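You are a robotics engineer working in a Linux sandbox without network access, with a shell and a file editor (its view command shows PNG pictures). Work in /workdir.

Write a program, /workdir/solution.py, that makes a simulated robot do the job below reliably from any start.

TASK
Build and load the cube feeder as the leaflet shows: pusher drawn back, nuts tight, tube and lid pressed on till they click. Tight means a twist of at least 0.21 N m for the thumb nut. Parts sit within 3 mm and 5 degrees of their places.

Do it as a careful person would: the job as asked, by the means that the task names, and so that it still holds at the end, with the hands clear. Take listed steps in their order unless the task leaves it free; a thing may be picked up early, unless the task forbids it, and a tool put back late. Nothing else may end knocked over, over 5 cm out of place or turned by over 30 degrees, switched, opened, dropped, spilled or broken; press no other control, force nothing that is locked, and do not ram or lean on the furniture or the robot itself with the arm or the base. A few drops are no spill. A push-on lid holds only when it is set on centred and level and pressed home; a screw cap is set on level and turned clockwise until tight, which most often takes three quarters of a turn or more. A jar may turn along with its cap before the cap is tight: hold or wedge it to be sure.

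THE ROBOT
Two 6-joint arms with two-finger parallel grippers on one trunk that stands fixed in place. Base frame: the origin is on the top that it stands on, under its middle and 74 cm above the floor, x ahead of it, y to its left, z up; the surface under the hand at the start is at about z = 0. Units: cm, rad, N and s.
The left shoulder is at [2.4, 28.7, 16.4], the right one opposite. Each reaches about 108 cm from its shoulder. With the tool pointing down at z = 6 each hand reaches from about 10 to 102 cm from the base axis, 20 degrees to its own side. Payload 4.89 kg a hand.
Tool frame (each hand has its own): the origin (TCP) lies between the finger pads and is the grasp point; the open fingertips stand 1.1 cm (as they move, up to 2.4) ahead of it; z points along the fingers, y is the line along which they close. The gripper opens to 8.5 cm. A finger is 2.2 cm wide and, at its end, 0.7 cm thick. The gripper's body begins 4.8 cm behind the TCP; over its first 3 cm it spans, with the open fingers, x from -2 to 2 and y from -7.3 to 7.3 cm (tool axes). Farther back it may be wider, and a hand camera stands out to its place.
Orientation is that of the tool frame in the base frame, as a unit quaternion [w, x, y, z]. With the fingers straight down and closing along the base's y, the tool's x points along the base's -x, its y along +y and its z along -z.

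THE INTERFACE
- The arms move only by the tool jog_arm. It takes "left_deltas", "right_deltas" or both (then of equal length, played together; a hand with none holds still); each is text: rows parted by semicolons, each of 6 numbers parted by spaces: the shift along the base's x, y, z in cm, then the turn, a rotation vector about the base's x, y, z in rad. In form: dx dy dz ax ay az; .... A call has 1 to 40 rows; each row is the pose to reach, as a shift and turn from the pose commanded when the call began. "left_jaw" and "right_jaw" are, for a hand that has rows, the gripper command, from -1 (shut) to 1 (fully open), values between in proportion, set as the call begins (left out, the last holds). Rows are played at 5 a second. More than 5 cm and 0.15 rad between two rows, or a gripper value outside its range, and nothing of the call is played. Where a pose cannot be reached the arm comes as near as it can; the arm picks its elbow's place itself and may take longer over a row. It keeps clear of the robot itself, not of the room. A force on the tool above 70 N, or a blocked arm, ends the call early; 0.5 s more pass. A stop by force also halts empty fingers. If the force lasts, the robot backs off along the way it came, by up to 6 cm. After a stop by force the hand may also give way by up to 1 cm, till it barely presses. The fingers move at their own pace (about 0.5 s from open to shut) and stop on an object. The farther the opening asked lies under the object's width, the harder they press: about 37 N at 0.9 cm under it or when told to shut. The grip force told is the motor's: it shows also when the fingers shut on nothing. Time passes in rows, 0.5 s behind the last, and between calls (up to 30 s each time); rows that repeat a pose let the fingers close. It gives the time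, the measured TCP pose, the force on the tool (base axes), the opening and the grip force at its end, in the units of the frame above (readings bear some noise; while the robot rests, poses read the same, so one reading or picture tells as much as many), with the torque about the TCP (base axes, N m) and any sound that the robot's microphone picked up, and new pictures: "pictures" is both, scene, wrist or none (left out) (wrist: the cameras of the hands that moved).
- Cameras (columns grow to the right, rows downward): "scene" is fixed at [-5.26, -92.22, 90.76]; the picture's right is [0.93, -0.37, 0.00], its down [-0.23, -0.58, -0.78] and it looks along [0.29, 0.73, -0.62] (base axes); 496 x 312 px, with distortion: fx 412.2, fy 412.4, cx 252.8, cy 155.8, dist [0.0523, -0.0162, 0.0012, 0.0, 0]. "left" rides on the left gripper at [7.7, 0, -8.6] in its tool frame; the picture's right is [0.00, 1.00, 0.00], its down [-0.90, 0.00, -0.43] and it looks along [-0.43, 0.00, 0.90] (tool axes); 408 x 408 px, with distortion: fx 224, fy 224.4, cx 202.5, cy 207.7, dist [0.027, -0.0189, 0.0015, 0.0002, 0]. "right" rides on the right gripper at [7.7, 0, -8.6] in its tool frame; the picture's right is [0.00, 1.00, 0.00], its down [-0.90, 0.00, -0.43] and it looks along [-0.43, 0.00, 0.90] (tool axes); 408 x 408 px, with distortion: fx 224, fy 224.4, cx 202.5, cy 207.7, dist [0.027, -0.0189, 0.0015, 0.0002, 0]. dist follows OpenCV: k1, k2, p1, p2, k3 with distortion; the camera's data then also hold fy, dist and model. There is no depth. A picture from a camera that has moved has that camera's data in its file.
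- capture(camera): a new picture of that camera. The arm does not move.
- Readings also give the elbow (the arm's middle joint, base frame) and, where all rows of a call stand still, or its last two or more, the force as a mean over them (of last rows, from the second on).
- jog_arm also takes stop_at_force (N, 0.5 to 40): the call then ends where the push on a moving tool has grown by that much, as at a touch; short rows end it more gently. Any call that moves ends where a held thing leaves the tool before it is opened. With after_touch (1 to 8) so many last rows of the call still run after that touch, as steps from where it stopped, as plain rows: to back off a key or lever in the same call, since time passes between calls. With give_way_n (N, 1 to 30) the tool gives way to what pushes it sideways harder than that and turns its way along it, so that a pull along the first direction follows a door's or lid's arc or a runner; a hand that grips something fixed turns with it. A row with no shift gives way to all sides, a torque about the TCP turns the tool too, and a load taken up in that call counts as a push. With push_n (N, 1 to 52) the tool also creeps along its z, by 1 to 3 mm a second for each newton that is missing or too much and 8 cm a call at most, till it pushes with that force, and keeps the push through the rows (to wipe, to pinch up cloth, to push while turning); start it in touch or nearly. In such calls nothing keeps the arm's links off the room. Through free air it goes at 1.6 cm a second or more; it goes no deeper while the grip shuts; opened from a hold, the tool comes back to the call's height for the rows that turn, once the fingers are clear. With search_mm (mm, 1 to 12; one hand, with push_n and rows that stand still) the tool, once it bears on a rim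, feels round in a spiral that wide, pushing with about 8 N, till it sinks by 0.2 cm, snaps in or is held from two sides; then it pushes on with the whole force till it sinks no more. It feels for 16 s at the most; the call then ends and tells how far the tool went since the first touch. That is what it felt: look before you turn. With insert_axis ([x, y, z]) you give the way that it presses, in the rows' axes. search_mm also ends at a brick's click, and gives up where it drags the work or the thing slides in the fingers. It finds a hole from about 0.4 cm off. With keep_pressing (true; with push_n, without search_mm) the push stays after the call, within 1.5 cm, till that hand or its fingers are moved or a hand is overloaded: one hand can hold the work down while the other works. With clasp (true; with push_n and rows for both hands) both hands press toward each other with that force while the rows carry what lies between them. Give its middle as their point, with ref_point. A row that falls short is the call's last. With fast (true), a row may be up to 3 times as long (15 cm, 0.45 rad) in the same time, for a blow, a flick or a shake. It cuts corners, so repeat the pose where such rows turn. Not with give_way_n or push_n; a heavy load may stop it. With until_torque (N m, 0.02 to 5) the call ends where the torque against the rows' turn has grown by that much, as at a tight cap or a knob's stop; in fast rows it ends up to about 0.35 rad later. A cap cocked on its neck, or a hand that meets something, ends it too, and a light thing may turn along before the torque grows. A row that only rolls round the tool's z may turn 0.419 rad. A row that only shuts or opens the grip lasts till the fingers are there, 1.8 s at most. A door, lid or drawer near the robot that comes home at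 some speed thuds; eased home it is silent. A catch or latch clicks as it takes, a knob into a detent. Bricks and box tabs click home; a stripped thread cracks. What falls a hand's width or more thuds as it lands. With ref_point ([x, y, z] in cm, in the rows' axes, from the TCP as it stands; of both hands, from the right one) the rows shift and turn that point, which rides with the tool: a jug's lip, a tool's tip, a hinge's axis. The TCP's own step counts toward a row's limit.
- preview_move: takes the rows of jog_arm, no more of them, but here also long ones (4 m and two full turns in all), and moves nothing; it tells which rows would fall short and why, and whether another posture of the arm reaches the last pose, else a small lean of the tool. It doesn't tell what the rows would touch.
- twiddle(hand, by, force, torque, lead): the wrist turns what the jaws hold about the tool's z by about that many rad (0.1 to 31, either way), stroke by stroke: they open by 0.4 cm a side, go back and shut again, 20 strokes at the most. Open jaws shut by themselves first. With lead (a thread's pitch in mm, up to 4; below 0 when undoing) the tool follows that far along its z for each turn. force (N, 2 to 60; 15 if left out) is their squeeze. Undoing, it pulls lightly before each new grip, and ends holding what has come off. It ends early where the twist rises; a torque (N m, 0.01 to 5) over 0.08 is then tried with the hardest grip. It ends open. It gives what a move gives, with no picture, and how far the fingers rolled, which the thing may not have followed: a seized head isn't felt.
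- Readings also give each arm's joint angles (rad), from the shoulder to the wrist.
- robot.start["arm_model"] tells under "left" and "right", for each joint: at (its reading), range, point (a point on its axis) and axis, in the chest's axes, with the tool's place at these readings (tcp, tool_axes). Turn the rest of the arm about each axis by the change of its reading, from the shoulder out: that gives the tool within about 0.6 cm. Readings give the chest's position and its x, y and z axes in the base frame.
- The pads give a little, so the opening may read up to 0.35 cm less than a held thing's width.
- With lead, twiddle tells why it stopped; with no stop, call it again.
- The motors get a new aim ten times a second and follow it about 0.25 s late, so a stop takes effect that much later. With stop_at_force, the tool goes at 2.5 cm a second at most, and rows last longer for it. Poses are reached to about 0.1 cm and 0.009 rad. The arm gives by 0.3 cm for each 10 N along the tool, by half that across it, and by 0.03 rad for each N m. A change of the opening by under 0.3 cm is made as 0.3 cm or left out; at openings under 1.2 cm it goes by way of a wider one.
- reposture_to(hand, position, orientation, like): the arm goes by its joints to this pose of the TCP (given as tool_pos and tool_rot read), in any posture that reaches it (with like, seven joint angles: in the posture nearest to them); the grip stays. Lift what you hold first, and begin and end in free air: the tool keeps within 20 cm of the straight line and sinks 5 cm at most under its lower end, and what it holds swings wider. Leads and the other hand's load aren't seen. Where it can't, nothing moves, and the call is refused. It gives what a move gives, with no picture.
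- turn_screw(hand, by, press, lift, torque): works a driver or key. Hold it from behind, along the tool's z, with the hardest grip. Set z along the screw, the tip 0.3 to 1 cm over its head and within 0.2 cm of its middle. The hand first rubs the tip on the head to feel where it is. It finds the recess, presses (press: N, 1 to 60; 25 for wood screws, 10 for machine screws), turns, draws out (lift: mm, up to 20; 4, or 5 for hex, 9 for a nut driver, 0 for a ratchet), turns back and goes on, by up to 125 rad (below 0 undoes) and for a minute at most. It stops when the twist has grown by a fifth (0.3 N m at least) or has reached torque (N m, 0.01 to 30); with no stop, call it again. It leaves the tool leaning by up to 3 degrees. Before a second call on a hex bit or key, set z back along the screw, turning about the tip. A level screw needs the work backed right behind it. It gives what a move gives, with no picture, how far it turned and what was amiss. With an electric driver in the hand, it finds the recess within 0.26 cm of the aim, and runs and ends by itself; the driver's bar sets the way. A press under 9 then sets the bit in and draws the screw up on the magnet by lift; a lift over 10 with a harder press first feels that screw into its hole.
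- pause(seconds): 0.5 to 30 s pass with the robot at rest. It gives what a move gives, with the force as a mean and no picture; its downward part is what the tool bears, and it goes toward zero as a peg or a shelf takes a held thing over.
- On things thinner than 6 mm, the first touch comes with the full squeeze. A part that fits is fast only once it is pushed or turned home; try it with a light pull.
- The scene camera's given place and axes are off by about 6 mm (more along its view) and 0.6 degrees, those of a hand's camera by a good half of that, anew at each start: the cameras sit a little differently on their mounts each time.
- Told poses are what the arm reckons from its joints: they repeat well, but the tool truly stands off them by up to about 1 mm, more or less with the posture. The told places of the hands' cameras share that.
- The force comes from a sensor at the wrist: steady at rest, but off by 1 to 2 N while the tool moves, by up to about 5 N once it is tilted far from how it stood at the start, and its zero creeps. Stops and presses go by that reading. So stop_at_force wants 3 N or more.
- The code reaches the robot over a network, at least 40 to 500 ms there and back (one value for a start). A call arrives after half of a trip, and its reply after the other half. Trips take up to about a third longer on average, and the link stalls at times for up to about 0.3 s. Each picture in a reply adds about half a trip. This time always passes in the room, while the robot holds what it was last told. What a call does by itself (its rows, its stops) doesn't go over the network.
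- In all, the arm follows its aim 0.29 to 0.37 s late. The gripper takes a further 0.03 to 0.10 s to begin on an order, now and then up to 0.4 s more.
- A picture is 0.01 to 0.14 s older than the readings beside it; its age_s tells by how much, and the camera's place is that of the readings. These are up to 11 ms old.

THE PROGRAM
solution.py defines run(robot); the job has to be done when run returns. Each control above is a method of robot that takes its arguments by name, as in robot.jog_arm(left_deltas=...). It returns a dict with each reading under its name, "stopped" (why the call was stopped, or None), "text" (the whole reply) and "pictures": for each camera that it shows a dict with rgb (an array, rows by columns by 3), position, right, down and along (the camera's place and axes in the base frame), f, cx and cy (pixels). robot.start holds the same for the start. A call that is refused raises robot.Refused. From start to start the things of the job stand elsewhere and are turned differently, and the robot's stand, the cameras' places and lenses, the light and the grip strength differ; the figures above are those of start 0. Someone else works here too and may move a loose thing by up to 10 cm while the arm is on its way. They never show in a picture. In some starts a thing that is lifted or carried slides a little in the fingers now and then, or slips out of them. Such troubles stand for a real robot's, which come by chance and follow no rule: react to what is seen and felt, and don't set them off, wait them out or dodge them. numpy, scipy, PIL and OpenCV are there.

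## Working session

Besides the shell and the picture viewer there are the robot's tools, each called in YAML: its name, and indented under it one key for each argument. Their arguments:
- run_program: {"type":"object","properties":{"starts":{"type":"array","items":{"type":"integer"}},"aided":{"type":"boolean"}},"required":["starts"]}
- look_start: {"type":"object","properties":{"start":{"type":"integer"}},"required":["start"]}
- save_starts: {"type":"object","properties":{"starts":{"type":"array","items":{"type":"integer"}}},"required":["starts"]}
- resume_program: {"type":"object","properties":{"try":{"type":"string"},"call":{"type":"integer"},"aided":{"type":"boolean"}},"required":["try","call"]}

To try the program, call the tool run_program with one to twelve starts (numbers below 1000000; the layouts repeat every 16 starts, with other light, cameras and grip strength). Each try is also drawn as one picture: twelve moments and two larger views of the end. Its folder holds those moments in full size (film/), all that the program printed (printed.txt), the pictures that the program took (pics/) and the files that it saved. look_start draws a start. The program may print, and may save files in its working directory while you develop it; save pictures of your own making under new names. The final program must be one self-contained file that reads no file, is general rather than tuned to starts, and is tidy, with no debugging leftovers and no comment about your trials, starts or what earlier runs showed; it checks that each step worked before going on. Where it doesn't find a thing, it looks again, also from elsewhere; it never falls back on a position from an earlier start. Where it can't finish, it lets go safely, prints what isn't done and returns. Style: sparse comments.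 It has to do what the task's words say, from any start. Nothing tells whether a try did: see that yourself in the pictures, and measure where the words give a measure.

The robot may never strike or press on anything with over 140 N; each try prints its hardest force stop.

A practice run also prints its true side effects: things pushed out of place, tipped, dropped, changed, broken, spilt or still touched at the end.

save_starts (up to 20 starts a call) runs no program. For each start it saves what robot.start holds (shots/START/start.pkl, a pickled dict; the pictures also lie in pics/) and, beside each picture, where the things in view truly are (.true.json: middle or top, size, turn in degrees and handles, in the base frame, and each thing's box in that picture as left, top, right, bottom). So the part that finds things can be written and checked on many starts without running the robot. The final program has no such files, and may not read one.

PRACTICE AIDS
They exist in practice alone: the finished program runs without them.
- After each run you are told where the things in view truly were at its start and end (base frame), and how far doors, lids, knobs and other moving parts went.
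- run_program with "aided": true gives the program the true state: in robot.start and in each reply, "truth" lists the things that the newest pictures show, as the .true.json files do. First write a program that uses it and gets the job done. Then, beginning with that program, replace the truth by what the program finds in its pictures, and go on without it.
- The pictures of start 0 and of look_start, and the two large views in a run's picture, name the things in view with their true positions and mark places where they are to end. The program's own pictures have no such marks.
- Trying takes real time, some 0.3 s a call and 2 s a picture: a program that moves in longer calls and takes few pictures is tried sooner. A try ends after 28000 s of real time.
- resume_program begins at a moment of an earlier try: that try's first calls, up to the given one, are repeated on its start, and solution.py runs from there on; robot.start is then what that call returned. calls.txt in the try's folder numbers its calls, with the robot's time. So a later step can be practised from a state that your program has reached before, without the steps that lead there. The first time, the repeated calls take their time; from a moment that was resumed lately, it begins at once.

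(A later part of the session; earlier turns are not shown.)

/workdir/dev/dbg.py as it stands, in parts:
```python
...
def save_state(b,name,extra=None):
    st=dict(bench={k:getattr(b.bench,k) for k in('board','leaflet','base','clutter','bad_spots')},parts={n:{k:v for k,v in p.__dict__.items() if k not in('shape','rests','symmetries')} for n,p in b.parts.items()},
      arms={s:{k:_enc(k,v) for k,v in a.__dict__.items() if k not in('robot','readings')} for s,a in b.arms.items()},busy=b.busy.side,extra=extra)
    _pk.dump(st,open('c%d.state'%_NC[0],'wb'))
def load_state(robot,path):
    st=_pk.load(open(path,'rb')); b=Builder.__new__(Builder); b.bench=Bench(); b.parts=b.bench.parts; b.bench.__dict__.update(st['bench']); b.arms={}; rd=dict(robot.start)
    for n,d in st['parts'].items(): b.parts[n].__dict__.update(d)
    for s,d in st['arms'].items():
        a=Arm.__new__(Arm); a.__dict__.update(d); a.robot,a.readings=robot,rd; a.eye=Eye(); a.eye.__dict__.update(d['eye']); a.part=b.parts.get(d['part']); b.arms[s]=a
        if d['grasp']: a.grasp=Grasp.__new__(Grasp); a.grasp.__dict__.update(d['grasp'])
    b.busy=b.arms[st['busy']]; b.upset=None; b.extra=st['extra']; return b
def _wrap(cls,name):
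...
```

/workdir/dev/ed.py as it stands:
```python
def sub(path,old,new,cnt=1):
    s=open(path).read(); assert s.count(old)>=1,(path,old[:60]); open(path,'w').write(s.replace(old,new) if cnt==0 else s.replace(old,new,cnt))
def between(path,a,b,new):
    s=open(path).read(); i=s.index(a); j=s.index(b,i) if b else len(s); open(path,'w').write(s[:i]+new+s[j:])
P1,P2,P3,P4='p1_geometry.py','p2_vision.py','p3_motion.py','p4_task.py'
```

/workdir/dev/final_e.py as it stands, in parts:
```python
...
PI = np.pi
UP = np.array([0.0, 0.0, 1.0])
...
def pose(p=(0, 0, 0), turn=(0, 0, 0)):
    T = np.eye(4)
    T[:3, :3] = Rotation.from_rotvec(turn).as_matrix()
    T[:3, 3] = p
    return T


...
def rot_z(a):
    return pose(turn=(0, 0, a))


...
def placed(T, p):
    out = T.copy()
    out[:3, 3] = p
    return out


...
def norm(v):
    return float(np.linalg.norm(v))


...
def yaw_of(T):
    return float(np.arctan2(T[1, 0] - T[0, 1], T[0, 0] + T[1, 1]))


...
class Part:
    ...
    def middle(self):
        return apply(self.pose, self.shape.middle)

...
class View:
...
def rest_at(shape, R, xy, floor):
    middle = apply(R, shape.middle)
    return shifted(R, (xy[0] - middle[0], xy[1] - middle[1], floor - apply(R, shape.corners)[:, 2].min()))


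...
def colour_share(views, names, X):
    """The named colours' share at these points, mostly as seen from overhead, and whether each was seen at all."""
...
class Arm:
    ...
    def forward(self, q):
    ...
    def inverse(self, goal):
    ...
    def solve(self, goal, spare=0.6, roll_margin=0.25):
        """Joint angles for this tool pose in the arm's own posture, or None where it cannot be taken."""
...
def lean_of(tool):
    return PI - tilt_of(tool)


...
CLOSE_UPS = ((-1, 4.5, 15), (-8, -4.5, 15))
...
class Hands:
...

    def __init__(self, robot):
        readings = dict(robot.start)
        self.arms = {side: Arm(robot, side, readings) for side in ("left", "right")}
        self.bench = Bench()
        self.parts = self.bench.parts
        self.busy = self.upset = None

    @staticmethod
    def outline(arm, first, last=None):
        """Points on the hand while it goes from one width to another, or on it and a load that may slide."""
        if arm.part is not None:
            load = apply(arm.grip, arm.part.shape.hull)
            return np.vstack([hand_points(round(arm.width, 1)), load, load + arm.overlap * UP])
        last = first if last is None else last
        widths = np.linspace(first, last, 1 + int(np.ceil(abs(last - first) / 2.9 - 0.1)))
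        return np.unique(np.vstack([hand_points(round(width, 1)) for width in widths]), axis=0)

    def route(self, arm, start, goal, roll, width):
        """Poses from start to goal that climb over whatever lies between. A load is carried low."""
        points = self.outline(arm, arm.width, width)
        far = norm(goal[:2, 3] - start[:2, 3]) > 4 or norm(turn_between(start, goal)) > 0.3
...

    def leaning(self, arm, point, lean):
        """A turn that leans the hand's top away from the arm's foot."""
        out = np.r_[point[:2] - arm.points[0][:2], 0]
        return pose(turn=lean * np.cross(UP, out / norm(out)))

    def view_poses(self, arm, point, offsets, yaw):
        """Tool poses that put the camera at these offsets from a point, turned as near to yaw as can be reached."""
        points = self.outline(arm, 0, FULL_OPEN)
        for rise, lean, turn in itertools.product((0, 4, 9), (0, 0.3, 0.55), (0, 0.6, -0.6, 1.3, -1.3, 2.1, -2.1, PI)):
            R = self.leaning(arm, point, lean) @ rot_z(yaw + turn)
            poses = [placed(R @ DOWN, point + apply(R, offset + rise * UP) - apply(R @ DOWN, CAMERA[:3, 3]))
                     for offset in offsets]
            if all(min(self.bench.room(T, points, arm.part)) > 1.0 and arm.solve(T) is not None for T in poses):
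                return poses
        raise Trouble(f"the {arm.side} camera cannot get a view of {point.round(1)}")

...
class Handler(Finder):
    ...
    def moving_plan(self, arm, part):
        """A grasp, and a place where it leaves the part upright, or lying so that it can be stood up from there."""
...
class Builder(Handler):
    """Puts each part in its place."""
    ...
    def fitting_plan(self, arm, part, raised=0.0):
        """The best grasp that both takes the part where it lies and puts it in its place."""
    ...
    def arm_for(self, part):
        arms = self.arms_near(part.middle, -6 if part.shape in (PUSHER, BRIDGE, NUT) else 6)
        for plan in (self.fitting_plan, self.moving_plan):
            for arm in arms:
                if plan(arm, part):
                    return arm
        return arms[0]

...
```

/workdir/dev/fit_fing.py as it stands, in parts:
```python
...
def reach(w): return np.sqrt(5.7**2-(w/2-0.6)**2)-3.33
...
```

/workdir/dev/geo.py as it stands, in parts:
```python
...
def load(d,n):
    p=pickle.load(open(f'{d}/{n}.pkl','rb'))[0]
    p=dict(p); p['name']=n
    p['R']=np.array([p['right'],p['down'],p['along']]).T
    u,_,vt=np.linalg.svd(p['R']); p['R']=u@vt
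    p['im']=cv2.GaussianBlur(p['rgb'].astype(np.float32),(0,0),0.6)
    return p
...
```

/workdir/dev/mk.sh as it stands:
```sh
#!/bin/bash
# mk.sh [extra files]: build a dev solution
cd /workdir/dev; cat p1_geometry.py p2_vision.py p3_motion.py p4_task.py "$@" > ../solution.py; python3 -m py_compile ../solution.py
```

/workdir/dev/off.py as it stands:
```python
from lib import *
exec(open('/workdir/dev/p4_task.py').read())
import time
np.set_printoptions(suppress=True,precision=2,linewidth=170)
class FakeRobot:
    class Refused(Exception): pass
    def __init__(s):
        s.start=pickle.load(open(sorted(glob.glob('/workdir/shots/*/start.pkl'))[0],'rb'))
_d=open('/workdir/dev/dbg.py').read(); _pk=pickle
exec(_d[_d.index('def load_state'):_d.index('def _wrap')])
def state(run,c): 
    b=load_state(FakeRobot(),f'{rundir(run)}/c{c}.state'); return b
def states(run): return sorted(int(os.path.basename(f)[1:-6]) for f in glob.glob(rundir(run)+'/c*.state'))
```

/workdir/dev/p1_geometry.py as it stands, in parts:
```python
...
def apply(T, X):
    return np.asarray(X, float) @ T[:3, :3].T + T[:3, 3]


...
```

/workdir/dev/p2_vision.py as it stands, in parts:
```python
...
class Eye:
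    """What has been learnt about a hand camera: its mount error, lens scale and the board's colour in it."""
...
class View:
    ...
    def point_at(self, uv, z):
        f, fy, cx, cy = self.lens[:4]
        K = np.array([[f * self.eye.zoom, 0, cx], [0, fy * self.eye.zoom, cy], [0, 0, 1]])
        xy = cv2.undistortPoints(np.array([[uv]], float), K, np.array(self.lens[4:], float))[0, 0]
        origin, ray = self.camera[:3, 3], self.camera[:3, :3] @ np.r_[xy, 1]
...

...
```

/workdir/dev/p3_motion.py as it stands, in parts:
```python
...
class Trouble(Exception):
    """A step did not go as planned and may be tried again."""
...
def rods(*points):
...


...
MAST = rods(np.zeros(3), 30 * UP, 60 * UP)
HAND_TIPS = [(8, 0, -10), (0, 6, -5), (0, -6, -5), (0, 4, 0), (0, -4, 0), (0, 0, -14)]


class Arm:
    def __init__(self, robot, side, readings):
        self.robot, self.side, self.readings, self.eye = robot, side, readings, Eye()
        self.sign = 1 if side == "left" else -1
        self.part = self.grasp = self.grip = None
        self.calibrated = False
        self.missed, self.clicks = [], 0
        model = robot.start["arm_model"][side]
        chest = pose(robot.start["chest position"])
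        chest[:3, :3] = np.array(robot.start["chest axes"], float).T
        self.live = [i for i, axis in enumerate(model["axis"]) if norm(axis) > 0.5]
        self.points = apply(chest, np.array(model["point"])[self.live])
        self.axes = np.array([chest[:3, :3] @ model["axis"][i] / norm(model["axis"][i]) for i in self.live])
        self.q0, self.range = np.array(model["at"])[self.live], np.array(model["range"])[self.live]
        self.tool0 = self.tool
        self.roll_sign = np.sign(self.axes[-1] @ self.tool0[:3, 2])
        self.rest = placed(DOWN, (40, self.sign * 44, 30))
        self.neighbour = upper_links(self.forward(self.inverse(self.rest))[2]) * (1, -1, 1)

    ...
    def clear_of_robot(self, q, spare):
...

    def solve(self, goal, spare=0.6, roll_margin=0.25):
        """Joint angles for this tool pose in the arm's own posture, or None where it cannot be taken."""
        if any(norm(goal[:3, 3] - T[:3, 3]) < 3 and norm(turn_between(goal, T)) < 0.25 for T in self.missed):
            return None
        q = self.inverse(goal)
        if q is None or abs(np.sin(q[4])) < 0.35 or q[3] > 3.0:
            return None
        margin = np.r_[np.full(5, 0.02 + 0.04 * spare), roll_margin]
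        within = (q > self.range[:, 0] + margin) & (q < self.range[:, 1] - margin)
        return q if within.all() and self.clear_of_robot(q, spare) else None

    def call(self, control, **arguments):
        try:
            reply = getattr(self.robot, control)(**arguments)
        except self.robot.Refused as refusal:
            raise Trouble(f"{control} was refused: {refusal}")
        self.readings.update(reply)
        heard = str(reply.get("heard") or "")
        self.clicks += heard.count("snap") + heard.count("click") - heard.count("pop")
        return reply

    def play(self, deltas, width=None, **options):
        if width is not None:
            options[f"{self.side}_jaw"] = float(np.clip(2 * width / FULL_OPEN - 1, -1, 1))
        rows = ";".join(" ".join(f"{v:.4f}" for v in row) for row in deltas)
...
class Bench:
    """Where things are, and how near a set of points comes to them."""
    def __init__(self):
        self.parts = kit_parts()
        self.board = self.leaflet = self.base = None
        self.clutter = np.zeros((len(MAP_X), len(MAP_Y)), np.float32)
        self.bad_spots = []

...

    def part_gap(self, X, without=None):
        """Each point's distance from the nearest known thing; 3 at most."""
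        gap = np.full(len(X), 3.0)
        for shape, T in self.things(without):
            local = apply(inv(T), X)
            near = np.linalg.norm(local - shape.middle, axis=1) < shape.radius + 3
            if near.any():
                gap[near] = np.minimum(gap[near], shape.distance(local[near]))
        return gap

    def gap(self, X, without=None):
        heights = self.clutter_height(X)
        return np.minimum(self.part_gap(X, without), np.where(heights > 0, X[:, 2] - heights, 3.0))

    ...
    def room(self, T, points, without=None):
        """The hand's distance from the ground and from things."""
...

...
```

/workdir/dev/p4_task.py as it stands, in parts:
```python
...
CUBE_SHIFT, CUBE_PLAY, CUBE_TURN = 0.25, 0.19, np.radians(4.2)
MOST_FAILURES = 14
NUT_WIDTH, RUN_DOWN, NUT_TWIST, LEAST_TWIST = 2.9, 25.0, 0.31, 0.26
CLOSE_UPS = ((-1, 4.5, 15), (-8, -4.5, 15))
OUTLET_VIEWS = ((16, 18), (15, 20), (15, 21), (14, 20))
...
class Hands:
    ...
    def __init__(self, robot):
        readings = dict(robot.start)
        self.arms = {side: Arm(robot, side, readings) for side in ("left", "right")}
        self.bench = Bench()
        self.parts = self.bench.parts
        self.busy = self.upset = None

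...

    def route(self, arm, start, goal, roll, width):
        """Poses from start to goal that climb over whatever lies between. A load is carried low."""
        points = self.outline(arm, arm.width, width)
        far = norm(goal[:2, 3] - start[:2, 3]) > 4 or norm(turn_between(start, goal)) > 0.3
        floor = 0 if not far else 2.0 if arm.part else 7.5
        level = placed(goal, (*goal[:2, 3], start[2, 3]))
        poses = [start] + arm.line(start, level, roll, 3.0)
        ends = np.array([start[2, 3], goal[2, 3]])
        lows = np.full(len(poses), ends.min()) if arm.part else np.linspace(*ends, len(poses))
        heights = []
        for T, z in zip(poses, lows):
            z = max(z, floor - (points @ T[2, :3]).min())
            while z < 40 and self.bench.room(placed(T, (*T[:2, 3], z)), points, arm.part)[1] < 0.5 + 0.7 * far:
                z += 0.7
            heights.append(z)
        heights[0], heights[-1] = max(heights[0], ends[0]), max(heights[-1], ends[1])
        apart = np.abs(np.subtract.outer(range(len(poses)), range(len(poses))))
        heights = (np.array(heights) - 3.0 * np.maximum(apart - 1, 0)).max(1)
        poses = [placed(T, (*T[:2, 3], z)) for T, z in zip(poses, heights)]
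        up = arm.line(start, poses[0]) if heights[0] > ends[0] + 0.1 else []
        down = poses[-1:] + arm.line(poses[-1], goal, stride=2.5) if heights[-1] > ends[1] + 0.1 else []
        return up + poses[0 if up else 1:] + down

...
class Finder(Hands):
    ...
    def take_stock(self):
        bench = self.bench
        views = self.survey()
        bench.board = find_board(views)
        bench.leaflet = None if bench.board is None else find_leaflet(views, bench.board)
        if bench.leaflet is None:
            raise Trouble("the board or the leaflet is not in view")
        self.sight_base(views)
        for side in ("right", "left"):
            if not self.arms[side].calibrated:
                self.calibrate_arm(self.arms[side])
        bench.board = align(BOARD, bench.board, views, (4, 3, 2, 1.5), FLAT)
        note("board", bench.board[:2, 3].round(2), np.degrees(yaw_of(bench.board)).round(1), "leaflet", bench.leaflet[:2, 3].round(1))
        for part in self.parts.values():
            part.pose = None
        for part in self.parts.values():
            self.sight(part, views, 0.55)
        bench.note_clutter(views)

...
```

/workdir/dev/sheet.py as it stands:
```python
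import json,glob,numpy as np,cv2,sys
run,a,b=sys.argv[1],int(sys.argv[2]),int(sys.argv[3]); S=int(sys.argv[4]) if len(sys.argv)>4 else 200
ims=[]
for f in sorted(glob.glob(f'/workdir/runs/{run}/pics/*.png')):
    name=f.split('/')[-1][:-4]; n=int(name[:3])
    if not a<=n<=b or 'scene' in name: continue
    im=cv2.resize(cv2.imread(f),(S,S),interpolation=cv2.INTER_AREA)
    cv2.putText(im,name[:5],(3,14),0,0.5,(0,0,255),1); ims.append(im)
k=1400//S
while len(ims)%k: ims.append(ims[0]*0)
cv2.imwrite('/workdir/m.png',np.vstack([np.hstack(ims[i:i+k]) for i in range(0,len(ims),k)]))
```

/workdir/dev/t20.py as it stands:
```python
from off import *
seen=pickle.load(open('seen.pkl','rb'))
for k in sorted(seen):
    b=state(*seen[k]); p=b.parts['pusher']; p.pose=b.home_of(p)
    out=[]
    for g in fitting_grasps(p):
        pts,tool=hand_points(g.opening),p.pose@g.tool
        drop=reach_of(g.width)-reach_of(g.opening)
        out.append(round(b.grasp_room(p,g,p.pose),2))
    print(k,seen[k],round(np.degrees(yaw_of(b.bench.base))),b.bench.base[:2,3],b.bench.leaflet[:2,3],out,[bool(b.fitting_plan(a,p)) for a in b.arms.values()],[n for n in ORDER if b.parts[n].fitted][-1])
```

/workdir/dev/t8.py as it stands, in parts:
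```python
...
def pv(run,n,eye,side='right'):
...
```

View /workdir/m.png

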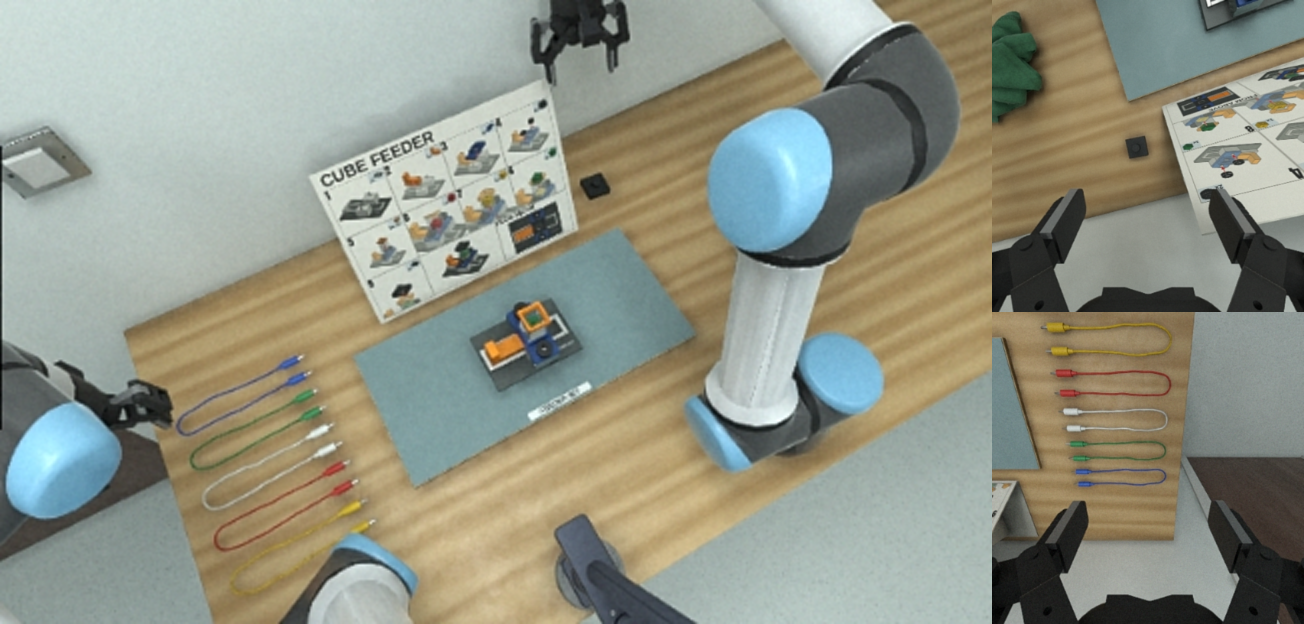

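```bash
cd /workdir/dev && grep -h "leant\|blocked" ../runs/022_start9/log.txt ../runs/027_start14/log.txt | cut -c1-330; cat > t23.py <<'E'
from off import *
import json
from t8 import pv
b=Builder(FakeRobot()) if False else None
st=pickle.load(open(sorted(glob.glob('/workdir/shots/*/start.pkl'))[0],'rb'))
print(sorted(os.path.basename(os.path.dirname(f)) for f in glob.glob('/workdir/shots/*/start.pkl')))
r=FakeRobot(); a=Arm(r,'right',dict(r.start))
q=np.array([-0.072, 0.353, 0.0, 1.201, 1.258, 1.618, 0.264])[a.live]
T,_,J=a.forward(q); print(T[:3,3],'\n',J)
v=pv('056_start177',369,Eye(),'right')
for uv in ((20,317),(100,300),(200,280),(245,270)): print(v.point_at(np.array(uv,float),0))
v=pv('056_start177',370,Eye(),'left')
for uv in ((60,297),(150,298),(235,298),(240,250),(262,20)): print(v.point_at(np.array(uv,float),0))
E
python3 t23.py; sed -n 1,20p p1_geometry.py; grep -n "def find_leaflet" -A32 p2_vision.py; grep -n "def ground_map" -A22 p2_vision.py; grep -n "MAP_X" p2_vision.py | head -3
```

```text
[c83 v29 201s]    > jog_arm  {'the right forearm leant on something, up to 5 N': ''} [38.06 12.17  4.78] [-1.2 -0.7  1.1]
[c361 v96 727s]    > jog_arm  {'the right forearm leant on something, up to 6 N': ''} [28.04 13.23  4.83] [-1.2  4.6  1.6]
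['0', '1', '10', '11', '12', '13', '14', '15', '2', '3', '4', '6', '7', '8', '9']
[ 63.16 -33.84  30.9 ] 
 [[  5.99 -42.    16.37]
 [  6.99 -28.24  16.37]
 [ 20.7  -42.36  56.26]
 [ 59.8  -45.19  56.91]
 [ 60.7  -32.51  56.91]
 [ 67.3  -33.46  44.44]]
[ 75.81 -85.57   0.  ]
[ 76.55 -65.08   0.  ]
[ 77.62 -42.86   0.  ]
[ 77.82 -33.76   0.  ]
[73.8  10.42  0.  ]
[74.21 31.39  0.  ]
[74.16 51.37  0.  ]
[60.51 51.61  0.  ]
[22.5  51.86  0.  ]
"""Builds and loads the cube feeder.

Every part is found in the hand cameras by fitting its 3-D model to the picture.
Poses are 4 x 4 matrices in the base frame; lengths are in cm, angles in rad.
"""
import collections
import contextlib
import functools
import itertools

import cv2
import numpy as np
from scipy.spatial import cKDTree
from scipy.spatial.transform import Rotation

PI = np.pi
UP = np.array([0.0, 0.0, 1.0])
BOARD_TOP = 1.2
BOARD_SIZE = (26.0, 56.0)

545:def find_leaflet(views, board):
546-    """The middle of the leaflet's lower edge, where the bare table ends behind the board; x points behind it."""
547-    xs, ys = np.arange(BOARD_SIZE[0] / 2 + 0.8, 28, 0.2), np.arange(-36, 36.1, 0.5)
548-    grid, found = np.array(list(itertools.product(xs, ys, [0]))), []
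549-    for T in (board @ rot_z(a) for a in np.radians(np.arange(-9, 9.1, 1))):
550-        wood = colour_share(views, ["wood"], apply(T, grid))[0].reshape(len(xs), len(ys))
551-        steps = [wood[max(i - 5, 0):i].mean(0) - wood[i:i + 8].mean(0) for i in range(1, len(xs) - 8)]
552-        spans = np.array([np.convolve(step, np.ones(85) / 85, "valid") for step in steps])
553-        i, j = np.unravel_index(spans.argmax(), spans.shape)
554-        found.append((spans[i, j], T @ pose((xs[i + 1], ys[j + 42], 0))))
555-    score, T = max(found, key=lambda f: f[0])
556-    return T if score > 0.4 else None
557-
558-
559-def base_guesses(views):
560-    """Likely poses of the base, from its dark plate and its light blocks and walls."""
561-    x, y = np.meshgrid(*[np.arange(-28, 29) * CELL] * 2, indexing="ij")
562-    layers = [ground_map(views, names, BOARD_TOP + z)[0]
563-              for names, z in ((["dark"], FLOOR), (["white", "blue"], BLOCK_TOP), (["white"], 1.8))]
564-    guesses = []
565-    for yaw in np.radians(np.arange(0, 360, 5)):
566-        a, b = x * np.cos(yaw) + y * np.sin(yaw), np.abs(y * np.cos(yaw) - x * np.sin(yaw))
567-        plate, middle = (np.abs(a) < 8.4) & (b < 5.6), np.abs(a - CHUTE_X) < 2.4
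568-        rim = (np.abs(a) < 9.6) & (b < 6.8) & ~plate
569-        wings = plate & ~middle & (b > 2.3)
570-        blocks = middle & (b > 1.5) & (b < 5.3)
571-        walls = ~middle & (np.abs(a + 0.3) < 7.8) & (b < 2.1) & ((b > 1.5) | (np.abs(a + 0.3) > 7.15))
572-        pairs = ((wings, rim), (blocks, wings), (walls, wings))
573-        score = sum(cv2.filter2D(layer, -1, (on / on.sum() - off / off.sum()).astype(np.float32))
574-                    for layer, (on, off) in zip(layers, pairs))
575-        i, j = np.unravel_index(score.argmax(), score.shape)
576-        guesses.append((score[i, j], pose((*cell_point(i, j), BOARD_TOP), (0, 0, yaw))))
577-    guesses.sort(key=lambda g: -g[0])
519:def ground_map(views, names, z):
520-    x, y = np.meshgrid(MAP_X, MAP_Y, indexing="ij")
521-    points = np.c_[x.ravel(), y.ravel(), np.full(x.size, z)]
522-    return [layer.reshape(x.shape) for layer in colour_share(views, names, points)]
523-
524-
525-def largest_patch(share, closing):
526-    mask = cv2.morphologyEx((share > 0.5).astype(np.uint8), cv2.MORPH_OPEN, np.ones((3, 3), np.uint8))
527-    mask = cv2.morphologyEx(mask, cv2.MORPH_CLOSE, np.ones((closing, closing), np.uint8))
528-    count, labels, stats, _ = cv2.connectedComponentsWithStats(mask)
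529-    if count < 2:
530-        return np.zeros((0, 2))
531-    return cell_point(*np.nonzero(labels == 1 + stats[1:, cv2.CC_STAT_AREA].argmax())).T
532-
533-
534-def find_board(views):
535-    cells = largest_patch(ground_map(views, ["board"], BOARD_TOP)[0], 9)
536-    if len(cells) * CELL ** 2 < 600:
537-        return None
538-    middle, sides, angle = cv2.minAreaRect(cells.astype(np.float32))
539-    if abs(max(sides) - BOARD_SIZE[1]) > 5:
540-        return None
541-    T = pose((*middle, 0), (0, 0, wrap(np.radians(angle) + (PI / 2 if sides[0] > sides[1] else 0), PI)))
501:MAP_X, MAP_Y = np.arange(4, 76, CELL), np.arange(-70, 60, CELL)
505:    return np.array([MAP_X[0] + CELL * i, MAP_Y[0] + CELL * j])
520:    x, y = np.meshgrid(MAP_X, MAP_Y, indexing="ij")
```

```bash
cd /workdir/dev && grep -B4 -A2 "leant" ../runs/022_start9/log.txt ../runs/027_start14/log.txt | cut -d/ -f3- | cut -c1-190; cat > t24.py <<'E'
from off import *
# far edge of the table from the survey views of several runs (calibrated eyes from the saved states)
seen=pickle.load(open('seen.pkl','rb'))
for k in sorted(seen):
    run,c=seen[k]; b=state(run,c)
    best=[]
    for n in range(0,60):
        try: d=pickle.load(open(f'{run}/v{n:03d}.pkl','rb'))
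        except Exception: break
        side,pic,tool,width=d[:4]; v=View(pic,tool,width,b.arms[side].eye)
        xs=np.arange(60,90,0.2)
        for y in (b.bench.leaflet[1,3]-30,b.bench.leaflet[1,3]+28):
            P=np.c_[xs,np.full(len(xs),y),np.zeros(len(xs))]
            w,seen_=colour_share([v],['wood'],P)
            st=[(w[i-8:i].mean()-w[i:i+8].mean()) if seen_[i-8:i+8].all() else 0 for i in range(8,len(xs)-8)]
            i=int(np.argmax(st))
            if st[i]>0.6: best.append(round(xs[i+8],1))
    print(k,b.bench.leaflet[:2,3],round(np.degrees(yaw_of(b.bench.leaflet)),1),len(best),np.median(best) if best else None)
E
python3 t24.py
```

```text
022_start9/log.txt-[c74 v27 176s] examined bridge right 0.86 [35.51 10.99  2.16] [147.7   0.2]
022_start9/log.txt-[c76 v28 185s] above bridge 0.87 [0.02 0.01 0.01] lean 30 depth 0.05 w 4.2
022_start9/log.txt-[c79 v28 190s] gripped bridge 4.2 38.3 [-0.6 -0.5 -0.5]
022_start9/log.txt-[c82 v29 198s] in hand bridge (0.84, [-0.0, -0.01, -0.16], 0) (0.88, [-0.08, -0.01, -0.02], 0)
022_start9/log.txt:[c83 v29 201s]    > jog_arm  {'the right forearm leant on something, up to 5 N': ''} [38.06 12.17  4.78] [-1.2 -0.7  1.1]
022_start9/log.txt-[c83 v29 201s] set down bridge [0.   0.03 0.08]
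022_start9/log.txt-[c89 v31 210s] examined bridge right 0.84 [35.98 10.95  3.61] [29.6 89.9]
--
027_start14/log.txt-[c352 v94 707s] examined tube right 0.82 [ 35.13 -11.13   3.17] [-35.9  86.4]
027_start14/log.txt-[c354 v95 711s] above tube 0.79 [-0.03 -0.04  0.02] lean 11 depth 1.0 w 3.3
027_start14/log.txt-[c357 v95 716s] gripped tube 3.37 31.9 [-0.2 -0.7  1.9]
027_start14/log.txt-[c360 v96 723s] in hand tube (0.85, [-0.0, 0.01, -0.09], 0) (0.88, [-0.01, 0.01, -0.13], -1)
027_start14/log.txt:[c361 v96 727s]    > jog_arm  {'the right forearm leant on something, up to 6 N': ''} [28.04 13.23  4.83] [-1.2  4.6  1.6]
027_start14/log.txt-[c361 v96 727s] set down tube [0.05 0.05 0.01]
027_start14/log.txt-[c368 v98 742s] examined tube left 0.78 [26.93 12.61  4.67] [30.1  0.9]
0 [53.44  2.44] -0.3 13 74.6
1 [ 53.59 -10.02] 0.2 14 71.0
2 [53.65 -5.26] 1.6 14 74.6
3 [53.34 -4.76] -0.9 18 74.6
5 [ 53.19 -13.1 ] -1.4 12 75.0
6 [48.07  0.46] 0.0 9 69.8
7 [53.03 -5.56] 0.1 24 65.3
8 [53.65  1.14] 0.1 11 74.6
9 [52.77 -5.29] -1.5 15 74.8
11 [48.95 -5.35] 0.9 13 69.6
12 [52.91 -0.3 ] 2.4 12 74.6
13 [ 53.01 -13.15] 0.2 14 74.6
14 [50.76 -6.07] 4.2 18 74.6
15 [53.33 -9.28] -1.1 15 74.8
```

```bash
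cd /workdir/dev && cat > t25.py <<'E'
from off import *
for run,vn,side in (('022_start9',29,'right'),('027_start14',96,'right')):
    run='/workdir/runs/'+run
    d=pickle.load(open(f'{run}/v{vn:03d}.pkl','rb')); tool=d[2]
    c=max(s for s in states(run) if s<=(83 if vn==29 else 361)); b=state(run,c); a=b.arms[side]
    for p in ((38.06,12.17,4.78),) if vn==29 else ((28.04,13.23,4.83),):
        T=placed(tool,p); q=a.inverse(T); _,_,J=a.forward(q)
        print(round(np.degrees(lean_of(T))),T[:3,2],a.solve(T) is not None,'\n',J,'\n base',b.bench.base[:3,3],np.degrees(yaw_of(b.bench.base)),'leaflet',b.bench.leaflet[:3,3])
        print([(n,p.middle) for n,p in b.parts.items() if p.pose is not None])
E
python3 t25.py
```

```text
60 [-0.75 -0.43 -0.5 ] True 
 [[  6.01 -42.    16.41]
 [ -3.35 -31.86  16.41]
 [ 33.31 -15.87  35.87]
 [ 61.1    9.76  25.48]
 [ 52.48  19.1   25.48]
 [ 48.71  18.24  11.88]] 
 base [36.98 -4.91  1.2 ] -90.09109119307041 leaflet [52.62 -5.33 -0.  ]
[('pusher', array([27.95, 18.9 ,  2.57])), ('tube', array([ 45.13, -19.2 ,   3.15])), ('lid', array([ 22.62, -12.54,   1.79])), ('first nut', array([45.13, 14.46,  1.97])), ('second nut', array([27.81, -4.1 ,  1.76])), ('red cube', array([ 48.5 , -27.25,   2.46])), ('yellow cube', array([ 36.48, -22.58,   2.57])), ('green cube', array([ 28.88, -27.87,   2.46]))]
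75 [-0.84 -0.49 -0.25] True 
 [[  6.   -42.    16.4 ]
 [ -4.25 -32.77  16.4 ]
 [ 31.32 -12.86  34.18]
 [ 55.94  14.47  20.61]
 [ 46.5   22.97  20.62]
 [ 39.91  20.1    8.44]] 
 base [38.2  -0.78  1.2 ] 142.0826665665458 leaflet [50.73 -6.46  0.  ]
[('pusher', array([41.24, -3.18,  4.69])), ('bridge', array([37.25, -0.03,  5.8 ])), ('lid', array([ 25.58, -25.14,   2.49])), ('first nut', array([34.79, -3.18,  6.45])), ('second nut', array([39.71,  3.12,  6.45])), ('red cube', array([ 43.25, -28.43,   2.67])), ('yellow cube', array([ 33.97, -16.03,   2.63])), ('green cube', array([ 27.88, -34.13,   1.25]))]
```

```bash
cd /workdir/dev && grep -n "def distance" -A14 p1_geometry.py; cp p3_motion.py p3_e.py; cp p4_task.py p4_e.py; cat > e7.py <<'E'
from ed import *
sub(P3,'''HAND_TIPS = [(8, 0, -10), (0, 6, -5), (0, -6, -5), (0, 4, 0), (0, -4, 0), (0, 0, -14)]
''','''HAND_TIPS = [(8, 0, -10), (0, 6, -5), (0, -6, -5), (0, 4, 0), (0, -4, 0), (0, 0, -14)]
WRIST_CENTRE, WRIST_RADIUS, FOREARM_RADIUS = (0, 0, -24.1), 7.0, 4.5
''')
sub(P3,'''    def __init__(self, robot, side, readings):
        self.robot, self.side, self.readings, self.eye = robot, side, readings, Eye()''','''    def __init__(self, robot, side, readings, bench):
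        self.robot, self.side, self.readings, self.bench, self.eye = robot, side, readings, bench, Eye()''')
sub(P3,'''    def solve(self, goal, spare=0.6, roll_margin=0.25):''','''    def clear_of_room(self, q, spare):
        """Whether the forearm and the wrist keep off the wall and off whatever stands on the table."""
        tool, _, joints = self.forward(q)
        X = np.vstack([joints[3:5], apply(tool, WRIST_CENTRE), rods(*joints[2:4])])
        gaps = np.minimum(self.bench.part_gap(X, reach=9.0), self.bench.wall - X[:, 0])
        return gaps[:3].min() > WRIST_RADIUS + spare and gaps[3:].min() > FOREARM_RADIUS + spare

    def solve(self, goal, spare=0.6, roll_margin=0.25):''')
sub(P3,'''        return q if within.all() and self.clear_of_robot(q, spare) else None''','''        return q if within.all() and self.clear_of_robot(q, spare) and self.clear_of_room(q, spare) else None''')
sub(P3,'''        self.clicks += heard.count("snap") + heard.count("click") - heard.count("pop")
''','''        self.clicks += heard.count("snap") + heard.count("click") - heard.count("pop")
        for remark in reply:
            if "leant on" in remark:
                print(f"Warning: {remark}.")
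                self.missed.append(self.tool)
''')
sub(P3,'''        self.board = self.leaflet = self.base = None
''','''        self.board = self.leaflet = self.base = None
        self.wall = np.inf
''')
sub(P3,'''    def part_gap(self, X, without=None):
        """Each point's distance from the nearest known thing; 3 at most."""
        gap = np.full(len(X), 3.0)''','''    def part_gap(self, X, without=None, reach=3.0):
        """Each point's distance from the nearest known thing, up to reach."""
        gap = np.full(len(X), reach)''')
sub(P3,'''< shape.radius + 3
''','''< shape.radius + reach
''')
sub(P3,'''        return np.minimum(self.part_gap(X, without), np.where(heights > 0, X[:, 2] - heights, 3.0))''',
'''        gap = np.minimum(self.part_gap(X, without), self.wall - X[:, 0])
        return np.minimum(gap, np.where(heights > 0, X[:, 2] - heights, 3.0))''')
sub(P4,'''        self.arms = {side: Arm(robot, side, readings) for side in ("left", "right")}
        self.bench = Bench()
''','''        self.bench = Bench()
        self.arms = {side: Arm(robot, side, readings, self.bench) for side in ("left", "right")}
''')
sub(P4,'''            while z < 40 and self.bench.room(placed(T, (*T[:2, 3], z)), points, arm.part)[1] < 0.5 + 0.7 * far:
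                z += 0.7
''','''            while z < 40 and not self.passes(arm, placed(T, (*T[:2, 3], z)), points, 0.5 + 0.7 * far):
                z += 0.7
''')
sub(P4,'''    def route(self, arm, start, goal, roll, width):''','''    def passes(self, arm, T, points, margin):
        if self.bench.room(T, points, arm.part)[1] < margin:
            return False
        q = arm.inverse(T)
        return q is None or arm.clear_of_room(q, -0.4)

    def route(self, arm, start, goal, roll, width):''')
sub(P4,'''            raise Trouble("the board or the leaflet is not in view")
''','''            raise Trouble("the board or the leaflet is not in view")
        bench.wall = bench.leaflet[0, 3] + WALL_BEHIND
''')
sub(P4,'''MOST_FAILURES = 14
''','''MOST_FAILURES = 14
WALL_BEHIND = 21.0  # a wall may rise right behind the leaflet's stand
''')
sub('dbg.py',"for k in('board','leaflet','base','clutter','bad_spots')}","for k in('board','leaflet','base','clutter','bad_spots','wall')}")
sub('dbg.py',"if k not in('robot','readings')}","if k not in('robot','readings','bench')}")
sub('dbg.py',"a.robot,a.readings=robot,rd;","a.robot,a.readings,a.bench=robot,rd,b.bench;")
sub('dbg.py',"    b.busy=b.arms[st['busy']]","    b.bench.wall=b.bench.leaflet[0,3]+WALL_BEHIND\n    b.busy=b.arms[st['busy']]")
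E
python3 e7.py && python3 t25.py | grep -A0 "True\|False" ; python3 t20.py | awk '{print $1, $(NF-3), $(NF-2)}' | tr '\n' ' '
```

```text
114:    def distance(self, X):
115-        return (X @ self.normals.T - self.offsets).max(1)
116-
117-    def hull(self, step=1.0):
118-        ring = np.vstack([np.linspace(a, b, int(norm(b - a) / step) + 1, endpoint=False)
119-                          for a, b in zip(self.outline, np.roll(self.outline, -1, 0))])
120-        layers = [(ring, z) for z in np.linspace(self.z0, self.z1, int((self.z1 - self.z0) / step) + 2)]
121-        layers.append(((ring[::2] + ring.mean(0)) / 2, self.z0))
122-        return np.vstack([np.c_[xy, np.full(len(xy), z)] for xy, z in layers])
123-
124-    def blocks(self, X, eye, grow):
125-        a = self.offsets + grow - X @ self.normals.T
126-        b = (eye - X) @ self.normals.T
127-        t = a / np.where(np.abs(b) < 1e-9, 1e-9, b)
128-        leave = np.where(b > -1e-9, t, 1.0).min(1)
--
183:    def distance(self, X, opaque=False):
184-        return np.min([s.distance(X) for s in (self.solids if opaque else self.all_solids)], axis=0)
185-
186-    def blocks(self, X, eye, grow=-0.012):
187-        return np.any([s.blocks(X, eye, grow) for s in self.solids], axis=0)
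188-
189-
190-def circle(x, y, r, z):
191-    return np.c_[polygon(x, y, r, 14), np.full(14, z)]
192-
193-
194-# ---------------------------------------------------------------- the kit
195-
196-CHUTE_X, STUD_Y, STUD_TOP = 1.2, 4.0, 5.25
197-FLOOR, BLOCK_TOP, DECK, SOCKET_TOP = 1.0, 3.7, 4.5, 5.5
60 [-0.75 -0.43 -0.5 ] False 
--
75 [-0.84 -0.49 -0.25] False 
0 [True, True] 1 [True, True] 2 [True, True] 3 [True, True] 5 [True, True] 6 [True, True] 7 [True, True] 8 [True, True] 9 [True, True] 11 [True, True] 12 [True, True] 13 [True, True] 14 [True, True] 15 [True, True] 
```

```bash
cd /workdir/dev && cat > t26.py <<'E'
from off import *
tot=rej=0
for run in sorted(glob.glob('/workdir/runs/03[0-9]_*')+glob.glob('/workdir/runs/046_*')+glob.glob('/workdir/runs/025_*')):
    ss=states(run)
    if not ss or not os.path.exists(run+'/v040.pkl'): continue
    try: b=state(run,ss[0])
    except Exception as e: continue
    for p in b.parts.values(): p.pose=None
    out=[]
    for f in sorted(glob.glob(run+'/v*.pkl')):
        side,_,tool=pickle.load(open(f,'rb'))[:3]; a=b.arms[side]; q=a.inverse(tool); tot+=1
        if q is not None and not a.clear_of_room(q,0.6):
            T,_,J=a.forward(q); X=np.vstack([J[3:5],apply(T,WRIST_CENTRE)])
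            rej+=1; out.append((os.path.basename(f)[:4],round(np.degrees(lean_of(tool))),round(float(b.bench.part_gap(X,reach=9.).min()),1),round(float(b.bench.wall-X[:,0].max()),1)))
    if out: print(os.path.basename(run),out)
print(tot,rej)
E
time python3 t26.py
```

```text
3592 0
real	0m15.941s
user	0m12.151s
sys	0m1.525s
```

```bash
cd /workdir/dev && cat > t27.py <<'E'
from off import *
seen=pickle.load(open('seen.pkl','rb'))
rng=np.random.default_rng(0)
for k in (1,6,14,0):
    b=state(*seen[k]); L=b.bench.leaflet; bad=[]; n=0
    for name in ('lid','green cube','pusher'):
        p=b.parts[name]; keep=(p.pose,p.fitted); p.fitted=False
        for x in (2,6,10):
            for y in (-36,-30,-26,26,30,36):
                if (y>0)!=(name=='pusher'): continue
                P=apply(L,(x,y,0)); p.pose=rest_at(p.shape,rot_z(rng.uniform(0,6.3)),P,0); n+=1
                arm=b.arm_for(p); res=[]
                for yaw in (0,1.3,-1.3):
                    try: b.view_poses(arm,np.r_[p.middle[:2],2.5],np.array(CLOSE_UPS,float),yaw); res.append(1)
                    except Trouble: res.append(0)
                for off in ([(-2,5,30),(-6,-5,30)],):
                    try: b.view_poses(arm,np.r_[p.middle[:2],1.2],np.array(off,float),0); res.append(1)
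                    except Trouble: res.append(0)
                res.append(int(bool(b.fitting_plan(arm,p)) or 2*bool(b.moving_plan(arm,p))))
                if not all(res): bad.append((name,x,y,res))
        p.pose,p.fitted=keep
    print(k,n,bad)
E
time python3 t27.py
```

```text
1 27 [('lid', 6, -30, [0, 1, 1, 1, 1]), ('lid', 6, -26, [0, 0, 0, 1, 2]), ('lid', 10, -36, [1, 0, 1, 0, 1]), ('lid', 10, -30, [0, 0, 0, 0, 1]), ('lid', 10, -26, [0, 0, 0, 0, 2]), ('green cube', 6, -30, [0, 1, 1, 1, 1]), ('green cube', 6, -26, [0, 0, 0, 1, 2]), ('green cube', 10, -36, [1, 0, 1, 0, 1]), ('green cube', 10, -30, [0, 0, 0, 0, 1]), ('green cube', 10, -26, [0, 0, 0, 0, 2]), ('pusher', 2, 26, [0, 1, 1, 1, 2]), ('pusher', 6, 26, [1, 0, 1, 1, 2]), ('pusher', 6, 30, [0, 1, 0, 1, 1]), ('pusher', 10, 26, [0, 0, 0, 0, 2]), ('pusher', 10, 30, [0, 0, 0, 0, 2]), ('pusher', 10, 36, [1, 1, 0, 0, 1])]
6 27 [('lid', 6, -30, [0, 1, 1, 1, 1]), ('lid', 6, -26, [0, 0, 0, 1, 2]), ('lid', 10, -36, [1, 0, 1, 0, 1]), ('lid', 10, -30, [0, 0, 0, 0, 1]), ('lid', 10, -26, [0, 0, 0, 0, 2]), ('green cube', 6, -30, [0, 1, 1, 1, 1]), ('green cube', 6, -26, [0, 0, 0, 1, 2]), ('green cube', 10, -36, [1, 0, 1, 0, 1]), ('green cube', 10, -30, [0, 0, 0, 0, 1]), ('green cube', 10, -26, [0, 0, 0, 0, 2]), ('pusher', 2, 26, [0, 0, 1, 1, 1]), ('pusher', 6, 26, [0, 0, 0, 1, 2]), ('pusher', 6, 30, [0, 1, 0, 1, 1]), ('pusher', 10, 26, [0, 0, 0, 0, 2]), ('pusher', 10, 30, [0, 0, 0, 0, 1]), ('pusher', 10, 36, [1, 1, 0, 0, 1])]
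14 27 [('lid', 6, -30, [0, 1, 1, 1, 1]), ('lid', 6, -26, [0, 0, 1, 1, 2]), ('lid', 10, -36, [0, 0, 0, 0, 1]), ('lid', 10, -30, [0, 0, 0, 0, 1]), ('lid', 10, -26, [0, 0, 0, 0, 2]), ('green cube', 6, -30, [0, 1, 1, 1, 1]), ('green cube', 6, -26, [0, 0, 1, 1, 2]), ('green cube', 10, -36, [0, 0, 0, 0, 1]), ('green cube', 10, -30, [0, 0, 0, 0, 1]), ('green cube', 10, -26, [0, 0, 0, 0, 2]), ('pusher', 2, 26, [0, 1, 1, 1, 2]), ('pusher', 6, 26, [0, 0, 0, 1, 2]), ('pusher', 10, 26, [0, 0, 0, 1, 2]), ('pusher', 10, 30, [0, 0, 0, 1, 2])]
0 27 [('lid', 6, -30, [0, 1, 1, 1, 1]), ('lid', 6, -26, [0, 0, 0, 1, 2]), ('lid', 10, -36, [1, 0, 1, 1, 1]), ('lid', 10, -30, [0, 0, 0, 1, 1]), ('lid', 10, -26, [0, 0, 0, 1, 2]), ('green cube', 6, -30, [0, 1, 1, 1, 1]), ('green cube', 6, -26, [0, 0, 0, 1, 2]), ('green cube', 10, -36, [1, 0, 1, 1, 1]), ('green cube', 10, -30, [0, 0, 0, 1, 1]), ('green cube', 10, -26, [0, 0, 0, 1, 2]), ('pusher', 2, 26, [0, 0, 1, 1, 1]), ('pusher', 6, 26, [0, 0, 0, 1, 2]), ('pusher', 6, 30, [0, 0, 1, 1, 1]), ('pusher', 10, 26, [0, 0, 0, 0, 2]), ('pusher', 10, 30, [0, 0, 0, 0, 2]), ('pusher', 10, 36, [1, 1, 0, 0, 1])]
real	0m41.915s
user	0m41.980s
sys	0m0.060s
```

```bash
cd /workdir/dev && ls ../runs/055_start171/pics | grep png | sed 's/.png//' | sed -n '28,75p' | tr '\n' ' '; python3 sheet.py 055_start171 125 262 200
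```

```text
080_left 087_left 096_left 098_left 101_left 103_left 105_left 108_left 115_left 150_left 152_left 154_left 157_left 159_left 161_left 169_left 174_left 177_left 179_left 185_left 206_left 208_left 212_right 214_right 217_left 220_left 222_left 224_left 241_left 243_left 246_right 248_right 252_left 254_left 256_left 258_left 280_left 282_left 286_right 288_right 290_right 292_right 298_right 307_right 309_right 311_right 313_right 315_right 
```

View /workdir/m.png

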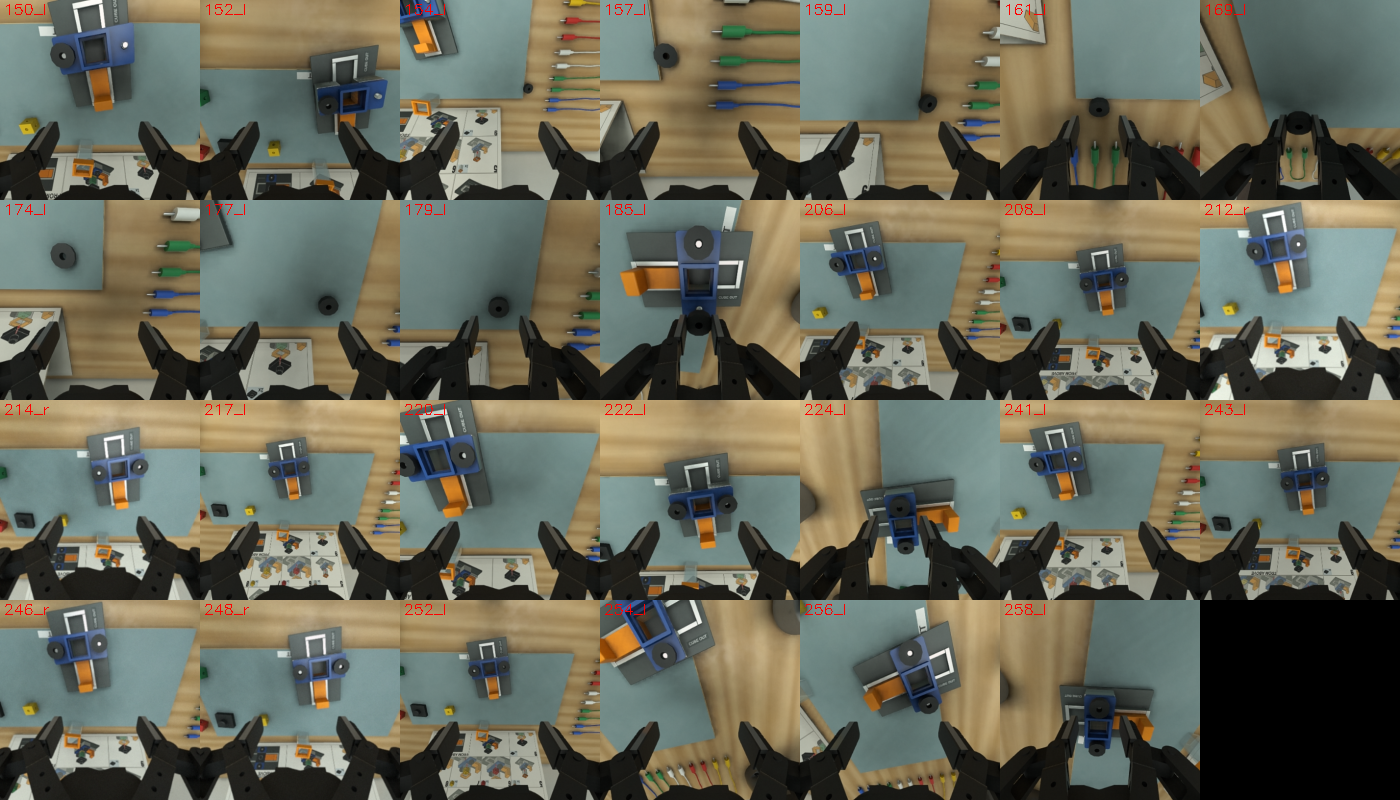

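```bash
cd /workdir/dev && grep -n "leaning" p*_task.py p3_motion.py; cat > e8.py <<'E'
from ed import *
sub(P4,'''    def leaning(self, arm, point, lean):
        """A turn that leans the hand's top away from the arm's foot."""
        out = np.r_[point[:2] - arm.points[0][:2], 0]
        return pose(turn=lean * np.cross(UP, out / norm(out)))
''','''    @staticmethod
    def leaning(arm, point, lean, way):
        """A turn that leans the hand's top some way; 0 is straight away from the arm's foot."""
        out = apply(rot_z(way), np.r_[point[:2] - arm.points[0][:2], 0])
        return pose(turn=lean * np.cross(UP, out / norm(out)))
''')
sub(P4,'''        for rise, lean, turn in itertools.product((0, 4, 9), (0, 0.3, 0.55), (0, 0.6, -0.6, 1.3, -1.3, 2.1, -2.1, PI)):
            R = self.leaning(arm, point, lean) @ rot_z(yaw + turn)
''','''        turns = (0, 0.6, -0.6, 1.3, -1.3, 2.1, -2.1, PI)
        for way, rise, lean, turn in itertools.product((0, PI, 2.1, -2.1), (0, 4, 9), (0, 0.3, 0.55), turns):
            R = self.leaning(arm, point, lean, way) @ rot_z(yaw + turn)
''')
E
python3 e8.py; time python3 t27.py; ./mk.sh dbg.py x1.py
```

```text
p4_task.py:118:    def leaning(self, arm, point, lean):
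p4_task.py:127:            R = self.leaning(arm, point, lean) @ rot_z(yaw + turn)
1 27 []
6 27 []
14 27 []
0 27 []
real	0m49.587s
user	0m49.582s
sys	0m0.073s
```

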